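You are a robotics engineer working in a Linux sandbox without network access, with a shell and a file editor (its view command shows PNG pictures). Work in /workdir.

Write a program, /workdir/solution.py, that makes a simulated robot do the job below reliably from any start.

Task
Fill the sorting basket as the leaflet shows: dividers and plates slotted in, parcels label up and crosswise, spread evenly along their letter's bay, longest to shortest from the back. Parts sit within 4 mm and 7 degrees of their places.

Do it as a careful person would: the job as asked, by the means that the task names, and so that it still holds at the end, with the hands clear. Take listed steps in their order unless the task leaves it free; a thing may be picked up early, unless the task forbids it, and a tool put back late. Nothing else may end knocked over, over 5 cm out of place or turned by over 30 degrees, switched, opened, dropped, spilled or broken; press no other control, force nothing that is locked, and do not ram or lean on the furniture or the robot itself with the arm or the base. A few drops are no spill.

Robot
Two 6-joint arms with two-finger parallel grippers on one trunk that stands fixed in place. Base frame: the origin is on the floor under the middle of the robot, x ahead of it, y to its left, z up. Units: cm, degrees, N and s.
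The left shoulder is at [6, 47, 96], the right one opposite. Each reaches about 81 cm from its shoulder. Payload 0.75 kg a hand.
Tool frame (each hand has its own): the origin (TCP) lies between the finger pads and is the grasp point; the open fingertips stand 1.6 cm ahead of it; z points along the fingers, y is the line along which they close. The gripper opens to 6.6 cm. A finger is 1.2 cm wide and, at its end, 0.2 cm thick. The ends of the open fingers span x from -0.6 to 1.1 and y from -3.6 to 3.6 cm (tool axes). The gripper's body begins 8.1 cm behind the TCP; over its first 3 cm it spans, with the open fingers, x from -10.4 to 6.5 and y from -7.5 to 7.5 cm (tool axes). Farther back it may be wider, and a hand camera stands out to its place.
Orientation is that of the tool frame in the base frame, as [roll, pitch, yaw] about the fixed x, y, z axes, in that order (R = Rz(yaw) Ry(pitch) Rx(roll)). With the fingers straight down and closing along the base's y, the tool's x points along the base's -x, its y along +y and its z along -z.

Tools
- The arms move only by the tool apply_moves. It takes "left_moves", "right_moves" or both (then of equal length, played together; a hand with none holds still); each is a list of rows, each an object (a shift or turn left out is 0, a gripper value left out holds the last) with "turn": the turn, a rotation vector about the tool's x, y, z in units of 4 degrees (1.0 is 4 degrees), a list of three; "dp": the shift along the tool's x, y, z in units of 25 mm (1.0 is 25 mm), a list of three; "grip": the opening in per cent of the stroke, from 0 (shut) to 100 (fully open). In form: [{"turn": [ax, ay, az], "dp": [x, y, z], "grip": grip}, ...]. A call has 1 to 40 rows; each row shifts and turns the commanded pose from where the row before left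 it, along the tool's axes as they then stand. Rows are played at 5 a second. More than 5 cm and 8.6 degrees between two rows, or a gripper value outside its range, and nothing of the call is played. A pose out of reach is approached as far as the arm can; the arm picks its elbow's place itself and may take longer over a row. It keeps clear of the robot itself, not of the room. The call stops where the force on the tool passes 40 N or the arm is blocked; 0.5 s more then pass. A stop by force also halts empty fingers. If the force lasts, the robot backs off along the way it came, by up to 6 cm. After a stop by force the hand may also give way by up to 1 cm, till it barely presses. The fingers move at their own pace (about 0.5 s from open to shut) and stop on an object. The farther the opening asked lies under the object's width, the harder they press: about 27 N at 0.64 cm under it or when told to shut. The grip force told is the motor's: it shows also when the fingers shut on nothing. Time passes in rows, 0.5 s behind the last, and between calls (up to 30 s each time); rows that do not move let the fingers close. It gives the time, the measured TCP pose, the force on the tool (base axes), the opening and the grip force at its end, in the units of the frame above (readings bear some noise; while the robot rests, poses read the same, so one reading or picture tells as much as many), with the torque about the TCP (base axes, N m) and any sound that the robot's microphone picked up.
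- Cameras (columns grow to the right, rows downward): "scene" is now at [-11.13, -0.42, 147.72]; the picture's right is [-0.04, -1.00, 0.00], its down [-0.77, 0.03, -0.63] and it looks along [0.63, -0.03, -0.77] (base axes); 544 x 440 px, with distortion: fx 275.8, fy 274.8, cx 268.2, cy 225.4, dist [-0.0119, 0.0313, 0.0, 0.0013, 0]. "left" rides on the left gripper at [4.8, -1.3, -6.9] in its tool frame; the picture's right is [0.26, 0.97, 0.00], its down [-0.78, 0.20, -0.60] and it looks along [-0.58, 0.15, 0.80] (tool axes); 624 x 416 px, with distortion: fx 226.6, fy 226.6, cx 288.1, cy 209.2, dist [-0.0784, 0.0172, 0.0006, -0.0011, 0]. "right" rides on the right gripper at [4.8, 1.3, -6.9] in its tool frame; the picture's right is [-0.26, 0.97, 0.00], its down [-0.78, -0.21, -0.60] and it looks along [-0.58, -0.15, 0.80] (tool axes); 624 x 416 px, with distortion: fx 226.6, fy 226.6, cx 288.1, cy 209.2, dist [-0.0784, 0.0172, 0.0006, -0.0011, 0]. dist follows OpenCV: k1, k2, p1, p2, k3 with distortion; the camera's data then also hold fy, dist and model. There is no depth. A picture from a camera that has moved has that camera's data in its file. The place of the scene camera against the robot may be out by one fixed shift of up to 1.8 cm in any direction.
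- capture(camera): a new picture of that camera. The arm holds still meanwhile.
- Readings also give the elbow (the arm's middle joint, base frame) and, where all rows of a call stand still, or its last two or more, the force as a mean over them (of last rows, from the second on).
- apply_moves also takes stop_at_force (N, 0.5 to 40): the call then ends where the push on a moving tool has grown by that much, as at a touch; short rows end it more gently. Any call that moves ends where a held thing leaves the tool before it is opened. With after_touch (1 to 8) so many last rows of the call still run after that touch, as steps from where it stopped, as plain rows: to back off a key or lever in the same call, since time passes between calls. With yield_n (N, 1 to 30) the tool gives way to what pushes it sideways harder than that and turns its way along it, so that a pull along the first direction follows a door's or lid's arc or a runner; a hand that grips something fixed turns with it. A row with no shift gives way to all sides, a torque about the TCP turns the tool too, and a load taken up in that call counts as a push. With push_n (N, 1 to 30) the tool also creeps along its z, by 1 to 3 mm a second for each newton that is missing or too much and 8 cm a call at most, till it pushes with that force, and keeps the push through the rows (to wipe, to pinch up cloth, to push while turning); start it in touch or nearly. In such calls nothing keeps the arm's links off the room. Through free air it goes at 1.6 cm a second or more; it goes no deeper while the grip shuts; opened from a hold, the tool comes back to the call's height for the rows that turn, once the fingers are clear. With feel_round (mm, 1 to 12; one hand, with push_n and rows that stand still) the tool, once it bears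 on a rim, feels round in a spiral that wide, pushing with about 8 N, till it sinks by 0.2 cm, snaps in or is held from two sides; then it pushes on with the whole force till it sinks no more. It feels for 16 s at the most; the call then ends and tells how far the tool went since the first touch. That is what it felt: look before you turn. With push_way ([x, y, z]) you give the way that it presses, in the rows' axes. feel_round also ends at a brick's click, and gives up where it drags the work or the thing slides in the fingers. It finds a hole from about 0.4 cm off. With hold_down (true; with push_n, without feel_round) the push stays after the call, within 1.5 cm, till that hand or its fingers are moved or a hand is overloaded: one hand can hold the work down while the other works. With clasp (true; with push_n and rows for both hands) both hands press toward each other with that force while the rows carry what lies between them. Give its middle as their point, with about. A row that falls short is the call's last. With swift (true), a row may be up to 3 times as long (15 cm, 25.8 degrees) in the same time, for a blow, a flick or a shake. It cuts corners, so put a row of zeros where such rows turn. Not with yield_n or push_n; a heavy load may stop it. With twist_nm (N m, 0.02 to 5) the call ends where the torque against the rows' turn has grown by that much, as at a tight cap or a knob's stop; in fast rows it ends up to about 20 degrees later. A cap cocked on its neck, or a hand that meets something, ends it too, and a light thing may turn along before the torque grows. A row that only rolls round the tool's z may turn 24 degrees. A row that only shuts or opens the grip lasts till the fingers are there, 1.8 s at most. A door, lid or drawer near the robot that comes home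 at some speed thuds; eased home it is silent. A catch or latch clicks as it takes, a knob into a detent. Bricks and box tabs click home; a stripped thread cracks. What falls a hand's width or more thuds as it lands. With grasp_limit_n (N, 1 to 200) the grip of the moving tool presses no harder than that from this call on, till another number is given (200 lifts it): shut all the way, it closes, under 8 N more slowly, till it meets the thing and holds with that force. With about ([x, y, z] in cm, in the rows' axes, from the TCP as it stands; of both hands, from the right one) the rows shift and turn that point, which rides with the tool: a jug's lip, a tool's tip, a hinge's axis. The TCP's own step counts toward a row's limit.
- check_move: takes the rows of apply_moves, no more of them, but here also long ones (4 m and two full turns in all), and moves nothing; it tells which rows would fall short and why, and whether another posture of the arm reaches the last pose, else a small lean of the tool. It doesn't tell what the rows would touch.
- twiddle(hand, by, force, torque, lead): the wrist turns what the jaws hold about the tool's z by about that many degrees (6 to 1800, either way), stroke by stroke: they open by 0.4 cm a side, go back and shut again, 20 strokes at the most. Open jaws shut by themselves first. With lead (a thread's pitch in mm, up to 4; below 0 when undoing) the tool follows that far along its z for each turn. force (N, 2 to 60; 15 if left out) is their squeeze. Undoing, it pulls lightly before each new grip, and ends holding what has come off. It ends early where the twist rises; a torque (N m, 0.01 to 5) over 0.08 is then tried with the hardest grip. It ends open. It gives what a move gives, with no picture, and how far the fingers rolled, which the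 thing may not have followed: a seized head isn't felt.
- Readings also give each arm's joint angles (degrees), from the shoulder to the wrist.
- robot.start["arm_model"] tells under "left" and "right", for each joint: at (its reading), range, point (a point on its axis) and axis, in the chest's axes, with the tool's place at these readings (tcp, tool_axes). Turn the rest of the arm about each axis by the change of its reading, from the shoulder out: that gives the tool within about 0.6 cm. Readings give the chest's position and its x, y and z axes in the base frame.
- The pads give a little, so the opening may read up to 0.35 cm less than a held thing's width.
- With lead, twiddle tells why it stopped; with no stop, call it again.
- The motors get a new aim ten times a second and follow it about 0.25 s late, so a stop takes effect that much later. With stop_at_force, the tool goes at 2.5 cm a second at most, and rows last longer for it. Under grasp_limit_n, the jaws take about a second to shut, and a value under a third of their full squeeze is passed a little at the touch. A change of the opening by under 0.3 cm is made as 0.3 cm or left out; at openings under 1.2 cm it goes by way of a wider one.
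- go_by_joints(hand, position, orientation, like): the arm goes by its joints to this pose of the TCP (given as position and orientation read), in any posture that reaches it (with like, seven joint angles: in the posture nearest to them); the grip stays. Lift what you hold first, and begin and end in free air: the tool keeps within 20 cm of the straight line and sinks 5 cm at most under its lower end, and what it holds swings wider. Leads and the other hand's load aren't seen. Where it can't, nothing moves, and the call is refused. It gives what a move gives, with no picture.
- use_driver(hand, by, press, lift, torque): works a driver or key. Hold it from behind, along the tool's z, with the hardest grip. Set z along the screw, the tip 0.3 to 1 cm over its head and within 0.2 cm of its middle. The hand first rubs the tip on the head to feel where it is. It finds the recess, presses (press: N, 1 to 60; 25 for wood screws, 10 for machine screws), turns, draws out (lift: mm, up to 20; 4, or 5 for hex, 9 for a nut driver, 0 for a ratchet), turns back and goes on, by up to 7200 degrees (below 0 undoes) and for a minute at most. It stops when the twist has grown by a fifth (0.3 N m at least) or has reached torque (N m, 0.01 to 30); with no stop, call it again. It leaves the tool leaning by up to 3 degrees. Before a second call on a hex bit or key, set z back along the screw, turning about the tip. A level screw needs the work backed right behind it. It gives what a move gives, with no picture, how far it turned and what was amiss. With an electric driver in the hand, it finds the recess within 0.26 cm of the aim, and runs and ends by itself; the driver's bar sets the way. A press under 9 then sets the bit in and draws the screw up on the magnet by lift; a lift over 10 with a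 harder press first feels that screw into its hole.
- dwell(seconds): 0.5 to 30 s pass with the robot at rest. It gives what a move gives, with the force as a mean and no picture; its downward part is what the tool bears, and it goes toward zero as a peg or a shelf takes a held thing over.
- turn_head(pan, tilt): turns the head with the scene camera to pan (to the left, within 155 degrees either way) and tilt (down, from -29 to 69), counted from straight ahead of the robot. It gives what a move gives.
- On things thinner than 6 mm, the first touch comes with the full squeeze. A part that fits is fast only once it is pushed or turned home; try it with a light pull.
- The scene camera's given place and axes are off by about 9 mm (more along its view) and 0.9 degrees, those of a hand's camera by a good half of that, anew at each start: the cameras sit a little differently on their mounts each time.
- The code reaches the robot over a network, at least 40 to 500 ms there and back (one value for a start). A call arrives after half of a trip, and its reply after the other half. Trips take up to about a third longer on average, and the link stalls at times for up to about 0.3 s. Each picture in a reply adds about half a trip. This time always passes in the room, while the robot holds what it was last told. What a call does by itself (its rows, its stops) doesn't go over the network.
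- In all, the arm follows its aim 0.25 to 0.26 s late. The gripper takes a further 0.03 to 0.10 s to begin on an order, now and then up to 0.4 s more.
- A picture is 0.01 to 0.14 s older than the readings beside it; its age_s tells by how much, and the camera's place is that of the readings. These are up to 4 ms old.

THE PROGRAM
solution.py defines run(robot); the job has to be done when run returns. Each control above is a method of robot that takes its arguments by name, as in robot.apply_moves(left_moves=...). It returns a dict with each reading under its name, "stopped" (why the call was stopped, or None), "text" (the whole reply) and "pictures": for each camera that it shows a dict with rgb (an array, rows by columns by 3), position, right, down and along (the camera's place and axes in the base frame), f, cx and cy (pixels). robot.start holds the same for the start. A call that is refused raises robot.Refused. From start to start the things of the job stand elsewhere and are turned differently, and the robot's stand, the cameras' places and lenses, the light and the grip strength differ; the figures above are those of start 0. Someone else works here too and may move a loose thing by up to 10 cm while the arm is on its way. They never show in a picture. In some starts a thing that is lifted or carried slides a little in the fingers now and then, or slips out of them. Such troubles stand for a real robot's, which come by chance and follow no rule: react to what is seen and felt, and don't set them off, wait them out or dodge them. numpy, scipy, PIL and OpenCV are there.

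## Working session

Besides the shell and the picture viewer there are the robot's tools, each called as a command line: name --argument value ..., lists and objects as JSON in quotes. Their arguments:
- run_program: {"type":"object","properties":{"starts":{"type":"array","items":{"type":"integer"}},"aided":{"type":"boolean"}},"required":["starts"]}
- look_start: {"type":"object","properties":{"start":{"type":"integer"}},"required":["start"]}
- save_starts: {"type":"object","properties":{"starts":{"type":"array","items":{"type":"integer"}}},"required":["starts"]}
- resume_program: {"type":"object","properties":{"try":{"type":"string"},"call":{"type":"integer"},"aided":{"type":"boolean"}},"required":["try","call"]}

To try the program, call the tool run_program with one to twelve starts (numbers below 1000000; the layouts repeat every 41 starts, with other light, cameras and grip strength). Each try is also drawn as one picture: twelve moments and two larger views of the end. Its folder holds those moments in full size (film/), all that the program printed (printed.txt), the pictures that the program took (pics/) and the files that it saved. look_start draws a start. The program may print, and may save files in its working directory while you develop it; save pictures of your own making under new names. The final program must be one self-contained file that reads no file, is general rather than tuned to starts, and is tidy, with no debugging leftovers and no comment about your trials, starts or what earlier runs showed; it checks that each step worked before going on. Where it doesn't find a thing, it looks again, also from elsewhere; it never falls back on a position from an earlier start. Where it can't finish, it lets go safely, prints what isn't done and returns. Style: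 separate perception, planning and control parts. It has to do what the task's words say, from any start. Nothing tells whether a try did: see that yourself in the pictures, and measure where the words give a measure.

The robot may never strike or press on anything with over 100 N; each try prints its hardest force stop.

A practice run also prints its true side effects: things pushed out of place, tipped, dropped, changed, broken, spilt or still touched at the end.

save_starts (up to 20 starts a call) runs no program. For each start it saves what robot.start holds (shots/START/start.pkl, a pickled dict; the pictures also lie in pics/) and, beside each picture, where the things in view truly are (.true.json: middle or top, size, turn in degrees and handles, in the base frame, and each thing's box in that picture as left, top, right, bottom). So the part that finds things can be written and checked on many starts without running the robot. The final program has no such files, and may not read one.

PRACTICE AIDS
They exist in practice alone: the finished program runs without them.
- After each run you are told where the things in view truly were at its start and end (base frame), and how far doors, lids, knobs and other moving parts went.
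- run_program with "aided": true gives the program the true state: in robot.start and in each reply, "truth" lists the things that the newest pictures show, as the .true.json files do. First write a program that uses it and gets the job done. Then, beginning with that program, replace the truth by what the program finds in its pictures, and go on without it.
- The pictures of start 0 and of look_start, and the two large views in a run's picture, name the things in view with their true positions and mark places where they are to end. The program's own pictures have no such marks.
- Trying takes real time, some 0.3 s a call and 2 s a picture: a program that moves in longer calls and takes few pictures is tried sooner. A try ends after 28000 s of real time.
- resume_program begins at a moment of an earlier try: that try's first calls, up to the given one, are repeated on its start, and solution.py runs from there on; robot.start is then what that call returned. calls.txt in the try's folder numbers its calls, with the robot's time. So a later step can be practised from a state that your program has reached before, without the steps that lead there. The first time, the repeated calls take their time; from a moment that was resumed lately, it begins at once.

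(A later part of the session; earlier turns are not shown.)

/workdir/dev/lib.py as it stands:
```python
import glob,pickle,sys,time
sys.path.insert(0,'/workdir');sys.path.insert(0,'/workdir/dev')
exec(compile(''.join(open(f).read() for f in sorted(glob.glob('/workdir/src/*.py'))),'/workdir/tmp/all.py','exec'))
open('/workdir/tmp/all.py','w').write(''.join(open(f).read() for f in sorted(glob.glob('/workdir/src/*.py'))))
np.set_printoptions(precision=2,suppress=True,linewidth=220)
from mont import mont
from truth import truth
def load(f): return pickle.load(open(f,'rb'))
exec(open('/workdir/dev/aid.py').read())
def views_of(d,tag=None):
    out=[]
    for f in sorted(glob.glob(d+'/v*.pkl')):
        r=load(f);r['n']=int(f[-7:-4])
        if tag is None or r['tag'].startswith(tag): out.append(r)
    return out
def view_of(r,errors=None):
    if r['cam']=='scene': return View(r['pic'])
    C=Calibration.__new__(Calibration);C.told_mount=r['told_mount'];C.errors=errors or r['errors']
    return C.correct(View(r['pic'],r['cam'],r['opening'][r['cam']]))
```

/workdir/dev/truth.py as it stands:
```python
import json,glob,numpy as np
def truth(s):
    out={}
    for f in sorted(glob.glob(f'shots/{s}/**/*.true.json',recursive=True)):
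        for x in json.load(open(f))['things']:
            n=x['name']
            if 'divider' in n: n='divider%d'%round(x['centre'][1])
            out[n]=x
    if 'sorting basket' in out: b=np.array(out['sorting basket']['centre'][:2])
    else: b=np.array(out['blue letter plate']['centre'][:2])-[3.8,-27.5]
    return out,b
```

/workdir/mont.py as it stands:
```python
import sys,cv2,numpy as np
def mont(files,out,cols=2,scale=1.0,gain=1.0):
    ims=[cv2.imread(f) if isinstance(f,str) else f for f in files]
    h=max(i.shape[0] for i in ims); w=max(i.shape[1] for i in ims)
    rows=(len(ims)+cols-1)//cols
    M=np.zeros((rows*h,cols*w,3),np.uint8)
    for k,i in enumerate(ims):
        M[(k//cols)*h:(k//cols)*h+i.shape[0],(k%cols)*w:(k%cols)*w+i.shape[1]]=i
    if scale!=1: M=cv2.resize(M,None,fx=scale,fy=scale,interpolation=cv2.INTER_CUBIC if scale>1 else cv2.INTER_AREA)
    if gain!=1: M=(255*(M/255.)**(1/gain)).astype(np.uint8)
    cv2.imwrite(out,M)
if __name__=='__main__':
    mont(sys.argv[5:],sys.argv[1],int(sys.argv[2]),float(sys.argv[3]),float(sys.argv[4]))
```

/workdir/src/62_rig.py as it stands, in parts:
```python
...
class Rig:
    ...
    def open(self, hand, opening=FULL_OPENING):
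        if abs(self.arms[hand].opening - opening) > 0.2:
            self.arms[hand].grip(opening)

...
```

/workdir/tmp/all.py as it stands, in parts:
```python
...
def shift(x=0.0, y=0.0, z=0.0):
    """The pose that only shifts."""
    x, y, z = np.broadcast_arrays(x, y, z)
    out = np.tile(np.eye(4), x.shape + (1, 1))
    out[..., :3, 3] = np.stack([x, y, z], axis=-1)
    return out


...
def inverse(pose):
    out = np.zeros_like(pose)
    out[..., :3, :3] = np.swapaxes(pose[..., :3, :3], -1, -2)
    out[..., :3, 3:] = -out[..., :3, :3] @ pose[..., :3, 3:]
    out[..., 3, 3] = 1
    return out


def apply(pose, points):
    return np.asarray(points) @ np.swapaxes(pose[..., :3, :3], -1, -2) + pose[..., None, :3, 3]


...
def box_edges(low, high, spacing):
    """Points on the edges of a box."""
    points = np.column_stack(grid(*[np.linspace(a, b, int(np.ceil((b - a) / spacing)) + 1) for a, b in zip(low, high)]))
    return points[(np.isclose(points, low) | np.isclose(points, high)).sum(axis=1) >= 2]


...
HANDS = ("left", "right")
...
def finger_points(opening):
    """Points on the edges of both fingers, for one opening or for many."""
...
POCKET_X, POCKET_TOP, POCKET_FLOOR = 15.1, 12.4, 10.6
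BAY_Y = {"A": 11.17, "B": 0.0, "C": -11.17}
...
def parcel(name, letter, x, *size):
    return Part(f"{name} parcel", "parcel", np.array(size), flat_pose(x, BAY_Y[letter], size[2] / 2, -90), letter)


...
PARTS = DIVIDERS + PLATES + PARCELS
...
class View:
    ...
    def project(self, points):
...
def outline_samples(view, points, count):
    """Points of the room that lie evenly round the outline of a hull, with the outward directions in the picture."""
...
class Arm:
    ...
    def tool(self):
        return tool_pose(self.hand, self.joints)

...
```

```bash
cd /workdir
sed -n '/^flat parcel/,$p' runs/015_start9/log.txt | grep -v "at pick\|at put\|at hand" | cut -c1-125
```

```text
flat parcel t=453 real 636 call 236
 pick right axis y pad [ 2.1  0.  -0.4] lean 0 tip 0 at [ 44.74 -22.37  76.7 ]
  shut right 4.1 4.06 16.2
  v65 grip truth-est [-0.17  0.06  0.09] yaw -0 tilt 179 (est tilt 180) no floor
 then handover to left at [ 40.16   0.   101.  ]
  v66 offer truth-est [-0.07 -0.19 -0.15] yaw -0 tilt 90 (est tilt 90)
  shut left 4.1 4.06 12.9
  v67 offer truth-est [-0.01 -0.22 -0.05] yaw -1 tilt 90 (est tilt 90)
 then left axis y pad [-0.78  0.    0.33] lean 10 tip 7 at [41.71 15.21 77.15]
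  v68 grip truth-est [-0.07  0.11 -0.13] yaw 1 tilt 7 (est tilt 7) floor 93 lead 6 [ 0.01 -0.04  0.05 -0.39  0.1   0.04]
  v69 grip truth-est [ 0.04  0.07 -0.11] yaw 1 tilt 7 (est tilt 7) floor 82 lead 2 [-0.04 -0.01  0.01 -0.61 -0.05  0.01]
  v70 grip truth-est [-0.03  0.07 -0.07] yaw 1 tilt 7 (est tilt 7) floor 81 lead 2 [ 0.02 -0.01 -0.01 -0.41 -0.17  0.07]
  v71 RESULT truth-est [ 0.13 -0.03 -0.05] yaw 1 tilt 0 (est tilt 0) floor 290 lead 18 [-0.04  0.03 -0.   -0.16  0.29 -0.14]
tiny parcel t=521 real 731 call 268
 pick left axis y pad [0.  0.  0.4] lean 0 tip 0 at [59.51 34.09 76.7 ]
  shut left 2.9 2.88 13.5
  v74 grip truth-est [ 0.2   0.16 -0.06] yaw 0 tilt 0 (est tilt 1) no floor
 then left axis y pad [0.01 0.   0.5 ] lean 0 tip 19 at [30.51 15.05 77.1 ]
  v75 grip truth-est [-0.08 -0.15 -0.06] yaw 0 tilt 19 (est tilt 19) floor 200 lead 5 [-0.03 -0.08  0.07 -0.07  0.13 -0.08]
  v76 grip truth-est [-0.03 -0.08 -0.08] yaw 0 tilt 18 (est tilt 19) floor 78 lead 0 [-1.53 -0.05 -0.04 -0.56 -0.18 -0.31]
  v77 grip truth-est [ 0.01 -0.12 -0.08] yaw -0 tilt 19 (est tilt 19) floor 77 lead 2 [-1.51 -0.03 -0.05 -0.44  0.06 -0.46]
  v78 RESULT truth-est [ 0.11 -0.21 -0.  ] yaw -0 tilt 0 (est tilt 0) floor 226 lead 10 [ 0.03  0.02  0.05 -0.09  0.01  0.02]
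roll parcel t=567 real 793 call 293
 pick left axis y pad [0.  0.  0.4] lean 0 tip 0 at [36.29 32.22 77.  ]
  shut left 3.0 2.95 16.0
  v81 grip truth-est [ 0.22  0.24 -0.03] yaw -0 tilt 1 (est tilt 0) no floor
 then left axis y pad [-0.13  0.    0.33] lean 0 tip 0 at [35.69 15.05 77.4 ]
  v82 grip truth-est [ 0.15  0.22 -0.06] yaw -0 tilt 0 (est tilt 0) floor 144 lead 5 [ 0.    0.03  0.03 -0.62 -0.08  0.1 ]
  v83 grip truth-est [ 0.22  0.27 -0.06] yaw -0 tilt 0 (est tilt 1) floor 87 lead 0 [-1.62 -0.01  0.02 -0.4   0.2   0.05]
  v84 grip truth-est [ 0.22  0.24 -0.06] yaw -0 tilt 1 (est tilt 1) floor 72 lead 0 [-0.85 -1.15  0.   -0.    0.11 -0.09]
  v85 RESULT truth-est [0.13 0.15 0.  ] yaw -0 tilt 0 (est tilt 0) floor 135 lead 6 [-0.    0.    0.03 -0.55 -0.09 -0.05]
long parcel t=608 real 850 call 316
TROUBLE no way to bring the long parcel to its place
short parcel t=608 real 852 call 316
 pick left axis y pad [0. 0. 0.] lean 0 tip 0 at [53.99 32.34 77.1 ]
  shut left 3.9 3.86 12.6
  v88 grip truth-est [0.21 0.   0.19] yaw -0 tilt 0 (est tilt 0) no floor
 then left axis y pad [-0.08  0.   -0.03] lean 0 tip 0 at [40.09  3.96 77.5 ]
  v89 grip truth-est [0.07 0.15 0.04] yaw -1 tilt 0 (est tilt 0) floor 251 lead 6 [ 0.07  0.01  0.07 -0.24  0.12  0.04]
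  v90 grip truth-est [0.14 0.11 0.04] yaw -0 tilt 0 (est tilt 1) floor 93 lead 1 [-0.1   0.07 -0.04 -0.04  0.77  0.08]
  v91 grip truth-est [0.17 0.17 0.  ] yaw -0 tilt 0 (est tilt 0) floor 162 lead 4 [ 0.04 -0.05  0.05  0.37  0.18 -0.12]
  v92 RESULT truth-est [0.   0.12 0.  ] yaw -0 tilt 0 (est tilt 0) floor 321 lead 6 [ 0.04 -0.01  0.06 -0.32  0.11  0.04]
slim parcel t=648 real 909 call 343
 pick left axis y pad [0.  0.  0.4] lean 0 tip 0 at [44.74 47.54 76.8 ]
  shut left 2.9 2.86 16.1
  v95 grip truth-est [ 0.19 -0.22 -0.01] yaw 0 tilt 0 (est tilt 0) no floor
 then left axis y pad [0.08 0.   0.39] lean 0 tip 13 at [32.29  3.88 77.2 ]
  v96 grip truth-est [-0.1   0.26 -0.14] yaw 0 tilt 13 (est tilt 13) floor 339 lead 3 [ 0.03 -0.07  0.07  0.02  0.07 -0.03]
  v97 grip truth-est [ 0.03  0.24 -0.1 ] yaw -0 tilt 13 (est tilt 13) floor 103 lead 1 [-0.03 -0.04  0.06 -0.32 -0.11  0.08]
  v98 grip truth-est [-0.02  0.3  -0.14] yaw -0 tilt 13 (est tilt 13) floor 81 lead 1 [ 0.03 -0.04 -0.07 -0.89  1.52 -0.2 ]
  v99 RESULT truth-est [0.17 0.15 0.  ] yaw 1 tilt 0 (est tilt 0) floor 412 lead 4 [ 0.02  0.11  0.06 -0.12  0.03  0.11]
wide parcel t=683 real 960 call 362
 pick right axis y pad [-2.1  0.   0.4] lean 10 tip 0 at [ 35.75 -22.28  77.1 ]
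  shut right 5.3 5.28 13.0
  v102 grip truth-est [0.04 0.12 0.02] yaw 0 tilt 0 (est tilt 0) no floor
 then right axis y pad [-2.03  0.    0.37] lean 10 tip 13 at [48.34 -7.15 77.5 ]
  v103 grip truth-est [0.05 0.07 0.11] yaw -0 tilt 13 (est tilt 13) floor 189 lead 0 [-0.76 -0.33 -0.01  0.03  0.05  0.02]
  v104 grip truth-est [0.12 0.03 0.17] yaw 1 tilt 13 (est tilt 13) floor 74 lead 1 [-0.02  0.02 -0.03  0.56 -0.32 -0.08]
  v105 grip truth-est [0.14 0.12 0.13] yaw -0 tilt 13 (est tilt 13) floor 64 lead 1 [-0.06  0.02 -0.07  1.08 -0.79 -0.57]
  v106 RESULT truth-est [ 0.01 -0.12  0.  ] yaw -0 tilt 0 (est tilt 0) floor 240 lead 1 [ 0.05  0.06  0.01 -0.01  0.05  0.03]
square parcel t=722 real 1010 call 382
 pick left axis y pad [ 1.4  0.  -0.4] lean 0 tip 0 at [45.1  33.13 77.4 ]
  shut left 4.9 4.87 12.4
  v109 grip truth-est [0.08 0.04 0.21] yaw -0 tilt 180 (est tilt 180) no floor
 then handover to right at [ 40.27   0.   101.  ]
  v110 offer truth-est [0.05 0.05 0.08] yaw 0 tilt 90 (est tilt 90)
  shut right 4.9 4.87 12.9
  v111 offer truth-est [-0.04  0.   -0.1 ] yaw 0 tilt 90 (est tilt 90)
 then right axis y pad [-1.37  0.    0.08] lean 0 tip 0 at [40.29 -7.18 77.8 ]
  v112 grip truth-est [-0.1  -0.   -0.01] yaw -0 tilt 0 (est tilt 0) floor 241 lead 1 [0.02 0.03 0.02 0.14 0.1  0.01]
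  v113 grip truth-est [-0.05  0.05  0.01] yaw -0 tilt 0 (est tilt 0) floor 132 lead 0 [-0.02 -0.01 -0.01 -0.57 -0.32  0.12]
  v114 grip truth-est [-0.05  0.02 -0.01] yaw -0 tilt 0 (est tilt 0) floor 120 lead 2 [-0.   -0.02 -0.01 -0.32  0.23 -0.13]
  v115 RESULT truth-est [ 0.07 -0.09  0.  ] yaw -0 tilt 0 (est tilt 0) floor 198 lead 6 [0.01 0.01 0.05 0.08 0.03 0.04]
stubby parcel t=789 real 1102 call 412
 pick left axis x pad [-0.  0.  0.] lean 20 tip 0 at [65.89 32.13 77.2 ]
  shut left 4.9 4.85 13.1
  v118 grip truth-est [-0.11 -0.17 -0.05] yaw 0 tilt 0 (est tilt 0) no floor
 then left axis x pad [ 0.   -0.04  0.13] lean 20 tip 0 at [46.91 44.62 77.2 ]
  v119 grip truth-est [ 0.31 -0.21 -0.13] yaw 1 tilt 1 (est tilt 0) no floor
  v120 grip truth-est [ 0.33 -0.23 -0.06] yaw 0 tilt 1 (est tilt 0) no floor
  v121 grip truth-est [ 0.31 -0.24 -0.1 ] yaw 0 tilt 1 (est tilt 0) no floor
  v122 RESULT truth-est [ 0.3 -0.3  0. ] yaw 0 tilt 0 (est tilt 0) no floor
 pick left axis y pad [0.7 0.  0.4] lean 20 tip 0 at [46.91 44.62 77.2 ]
  shut left 3.3 3.26 16.1
  v125 grip truth-est [-0.07 -0.1  -0.02] yaw 1 tilt 0 (est tilt 0) no floor
 then left axis y pad [0.75 0.   0.41] lean 20 tip 13 at [32.4  -7.27 77.6 ]
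  v126 grip truth-est [ 0.02 -0.16 -0.18] yaw 0 tilt 13 (est tilt 13) floor 118 lead 5 [ 0.01 -0.13  0.09 -0.06  0.08  0.  ]
  v127 grip truth-est [ 0.02 -0.12 -0.23] yaw 1 tilt 13 (est tilt 13) no floor
  v128 grip truth-est [ 0.04 -0.19 -0.19] yaw -0 tilt 13 (est tilt 13) no floor
  v129 RESULT truth-est [ 0.18 -0.39 -0.  ] yaw -0 tilt 0 (est tilt 0) floor 212 lead 18 [ 0.01  0.05  0.06 -0.04  0.02 -0.01
```

```bash
cd /workdir && ls runs/015_start9/film | tail -4 && python3 - <<'EOF'
exec(open('/workdir/dev/lib.py').read())
R={r['n']:r for r in views_of('runs/015_start9')}
mont([R[n]['pic']['rgb'][...,::-1] for n in (25,32,39,46,53,55,59,60,62)],'tmp/a.png',3,1,1.3)
EOF
```

```text
08_566s.png
09_739s.png
10_821s.png
11_874s.png
```

View /workdir/tmp/a.png

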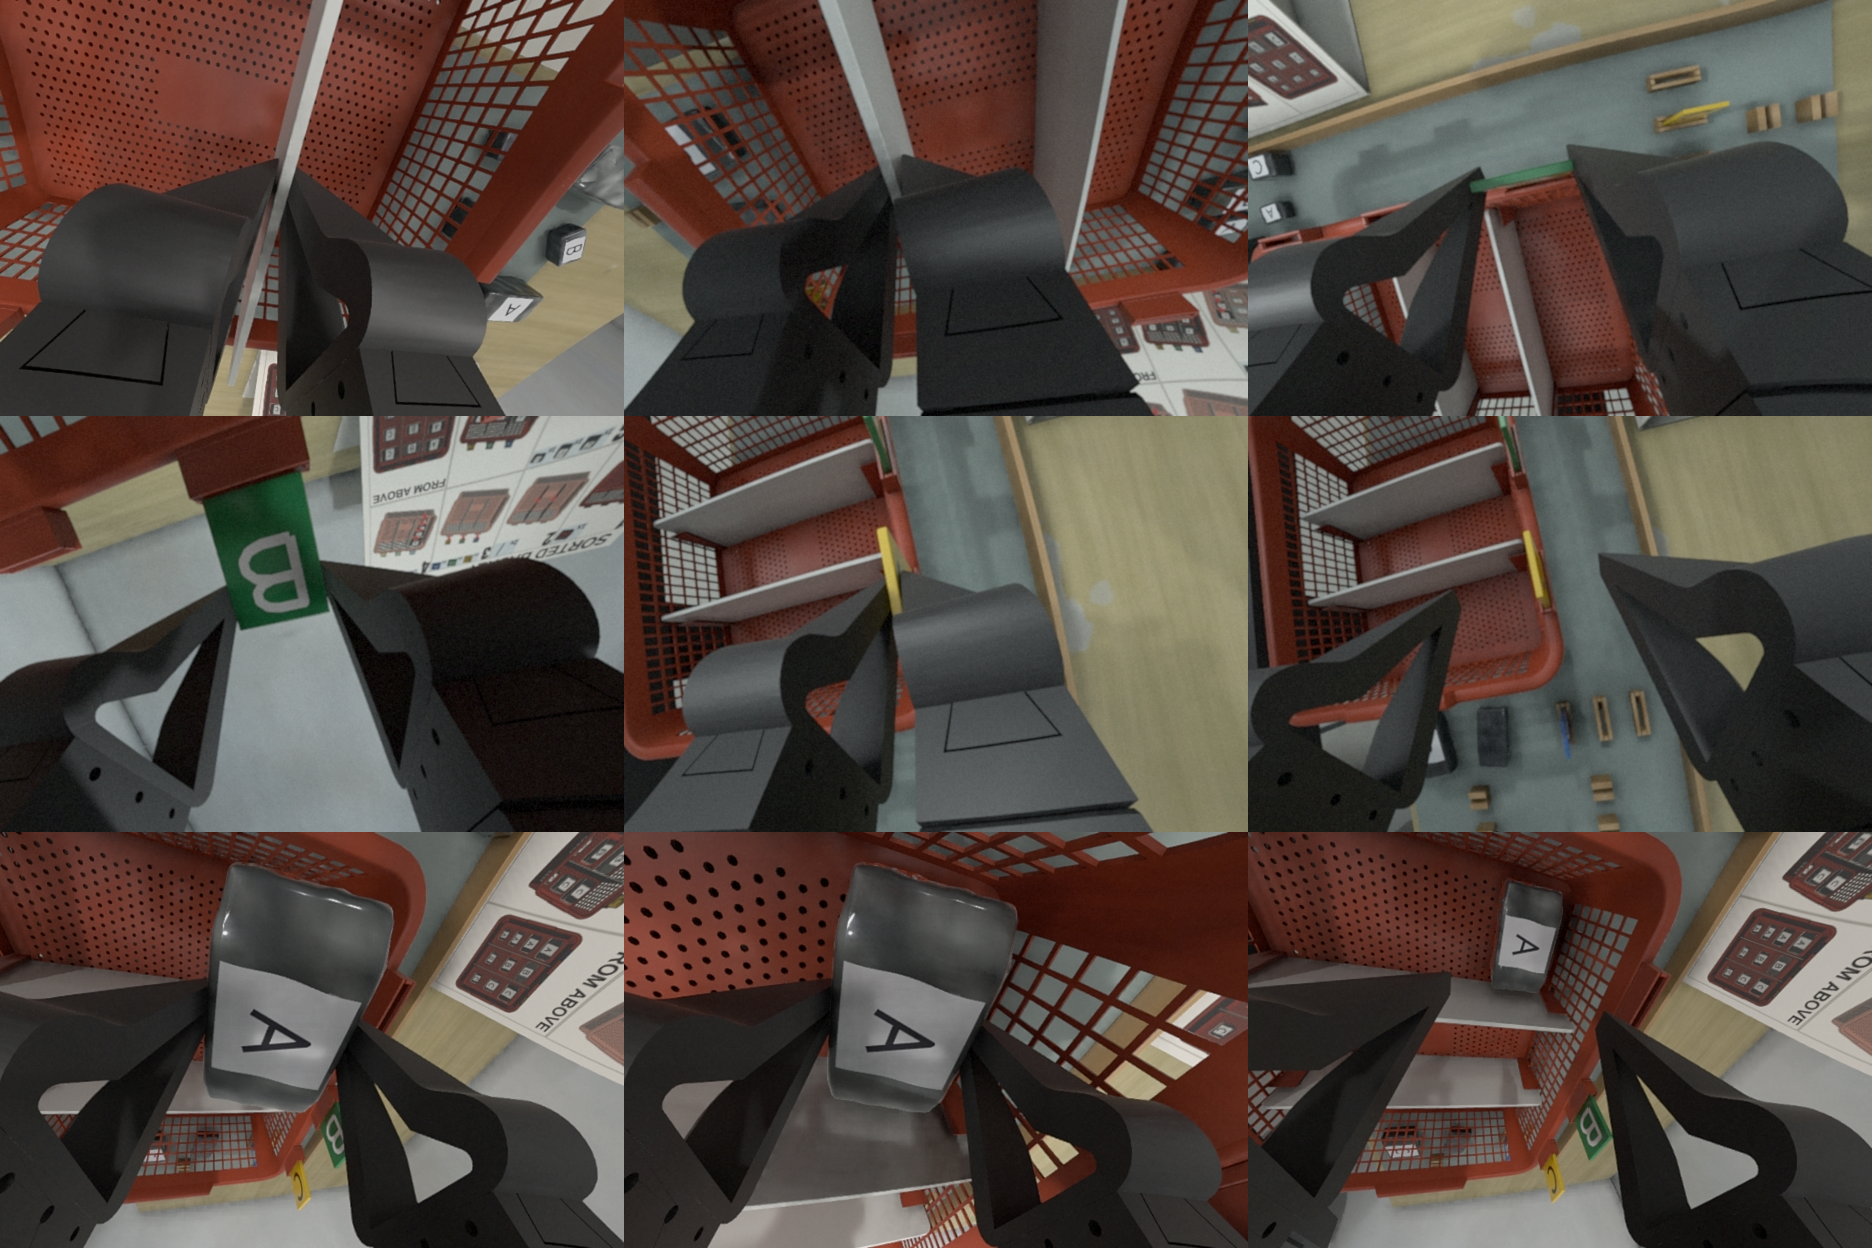

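```bash
cd /workdir && cat >> dev/lib.py <<'EOF'
def crop_overlay(v,shapes,centre,half=70,z=4,gain=1.4,lines=()):
    c=np.round(v.project(np.array([centre],float))[0]).astype(int)
    M=np.array([[z,0,(half-c[0])*z],[0,z,(half-c[1])*z]],float)
    im=cv2.warpAffine(v.rgb[...,::-1].copy(),M,(2*half*z,2*half*z),flags=cv2.INTER_CUBIC);im=(255*(im/255.)**(1/gain)).astype(np.uint8)
    for pts,col in shapes:
        p=v.project(outline_samples(v,pts,120)[0])@M[:,:2].T+M[:,2];cv2.polylines(im,[np.round(p).astype(np.int32)],True,col,1,cv2.LINE_AA)
    for pts,col in lines:
        for p in v.project(pts)@M[:,:2].T+M[:,2]: cv2.circle(im,tuple(np.round(p).astype(int)),1,col,-1)
    return im
PART={p.name:p for p in PARTS}
def held_of(r):
    for h in HANDS:
        if r['held'][h]: n,g,w=r['held'][h];return h,PART[n],r['tools'][h]@inverse(g)
EOF
python3 - <<'EOF'
exec(open('/workdir/dev/lib.py').read())
ims=[]
for d,ns in (('015_start12',(33,19,26)),('015_start9',(53,39,46))):
  R={r['n']:r for r in views_of('runs/'+d)}
  for n in ns:
    r=R[n];v=view_of(r);h,p,P=held_of(r);P=v.tool@inverse(r['held'][h][1])
    pk=[r['basket']@shift(POCKET_X,y,POCKET_TOP) for y in BAY_Y.values()]
    L=[(apply(k,box_edges(np.array([-.55,-2.33,-.01]),np.array([.55,2.33,0]),.2)),(255,255,0)) for k in pk]
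    L+=[(apply(v.tool,finger_points(v.opening)[finger_points(v.opening)[:,2]>-1]),(255,0,255))]
    L+=[(apply(P,box_edges(-p.size/2,p.size/2,.2)),(0,255,0))]
    ims.append(crop_overlay(v,[],apply(v.tool,[(0.7,0,2)])[0],half=75,z=4,lines=L))
mont(ims,'tmp/a.png',3)
EOF
```

```text
(no output)
```

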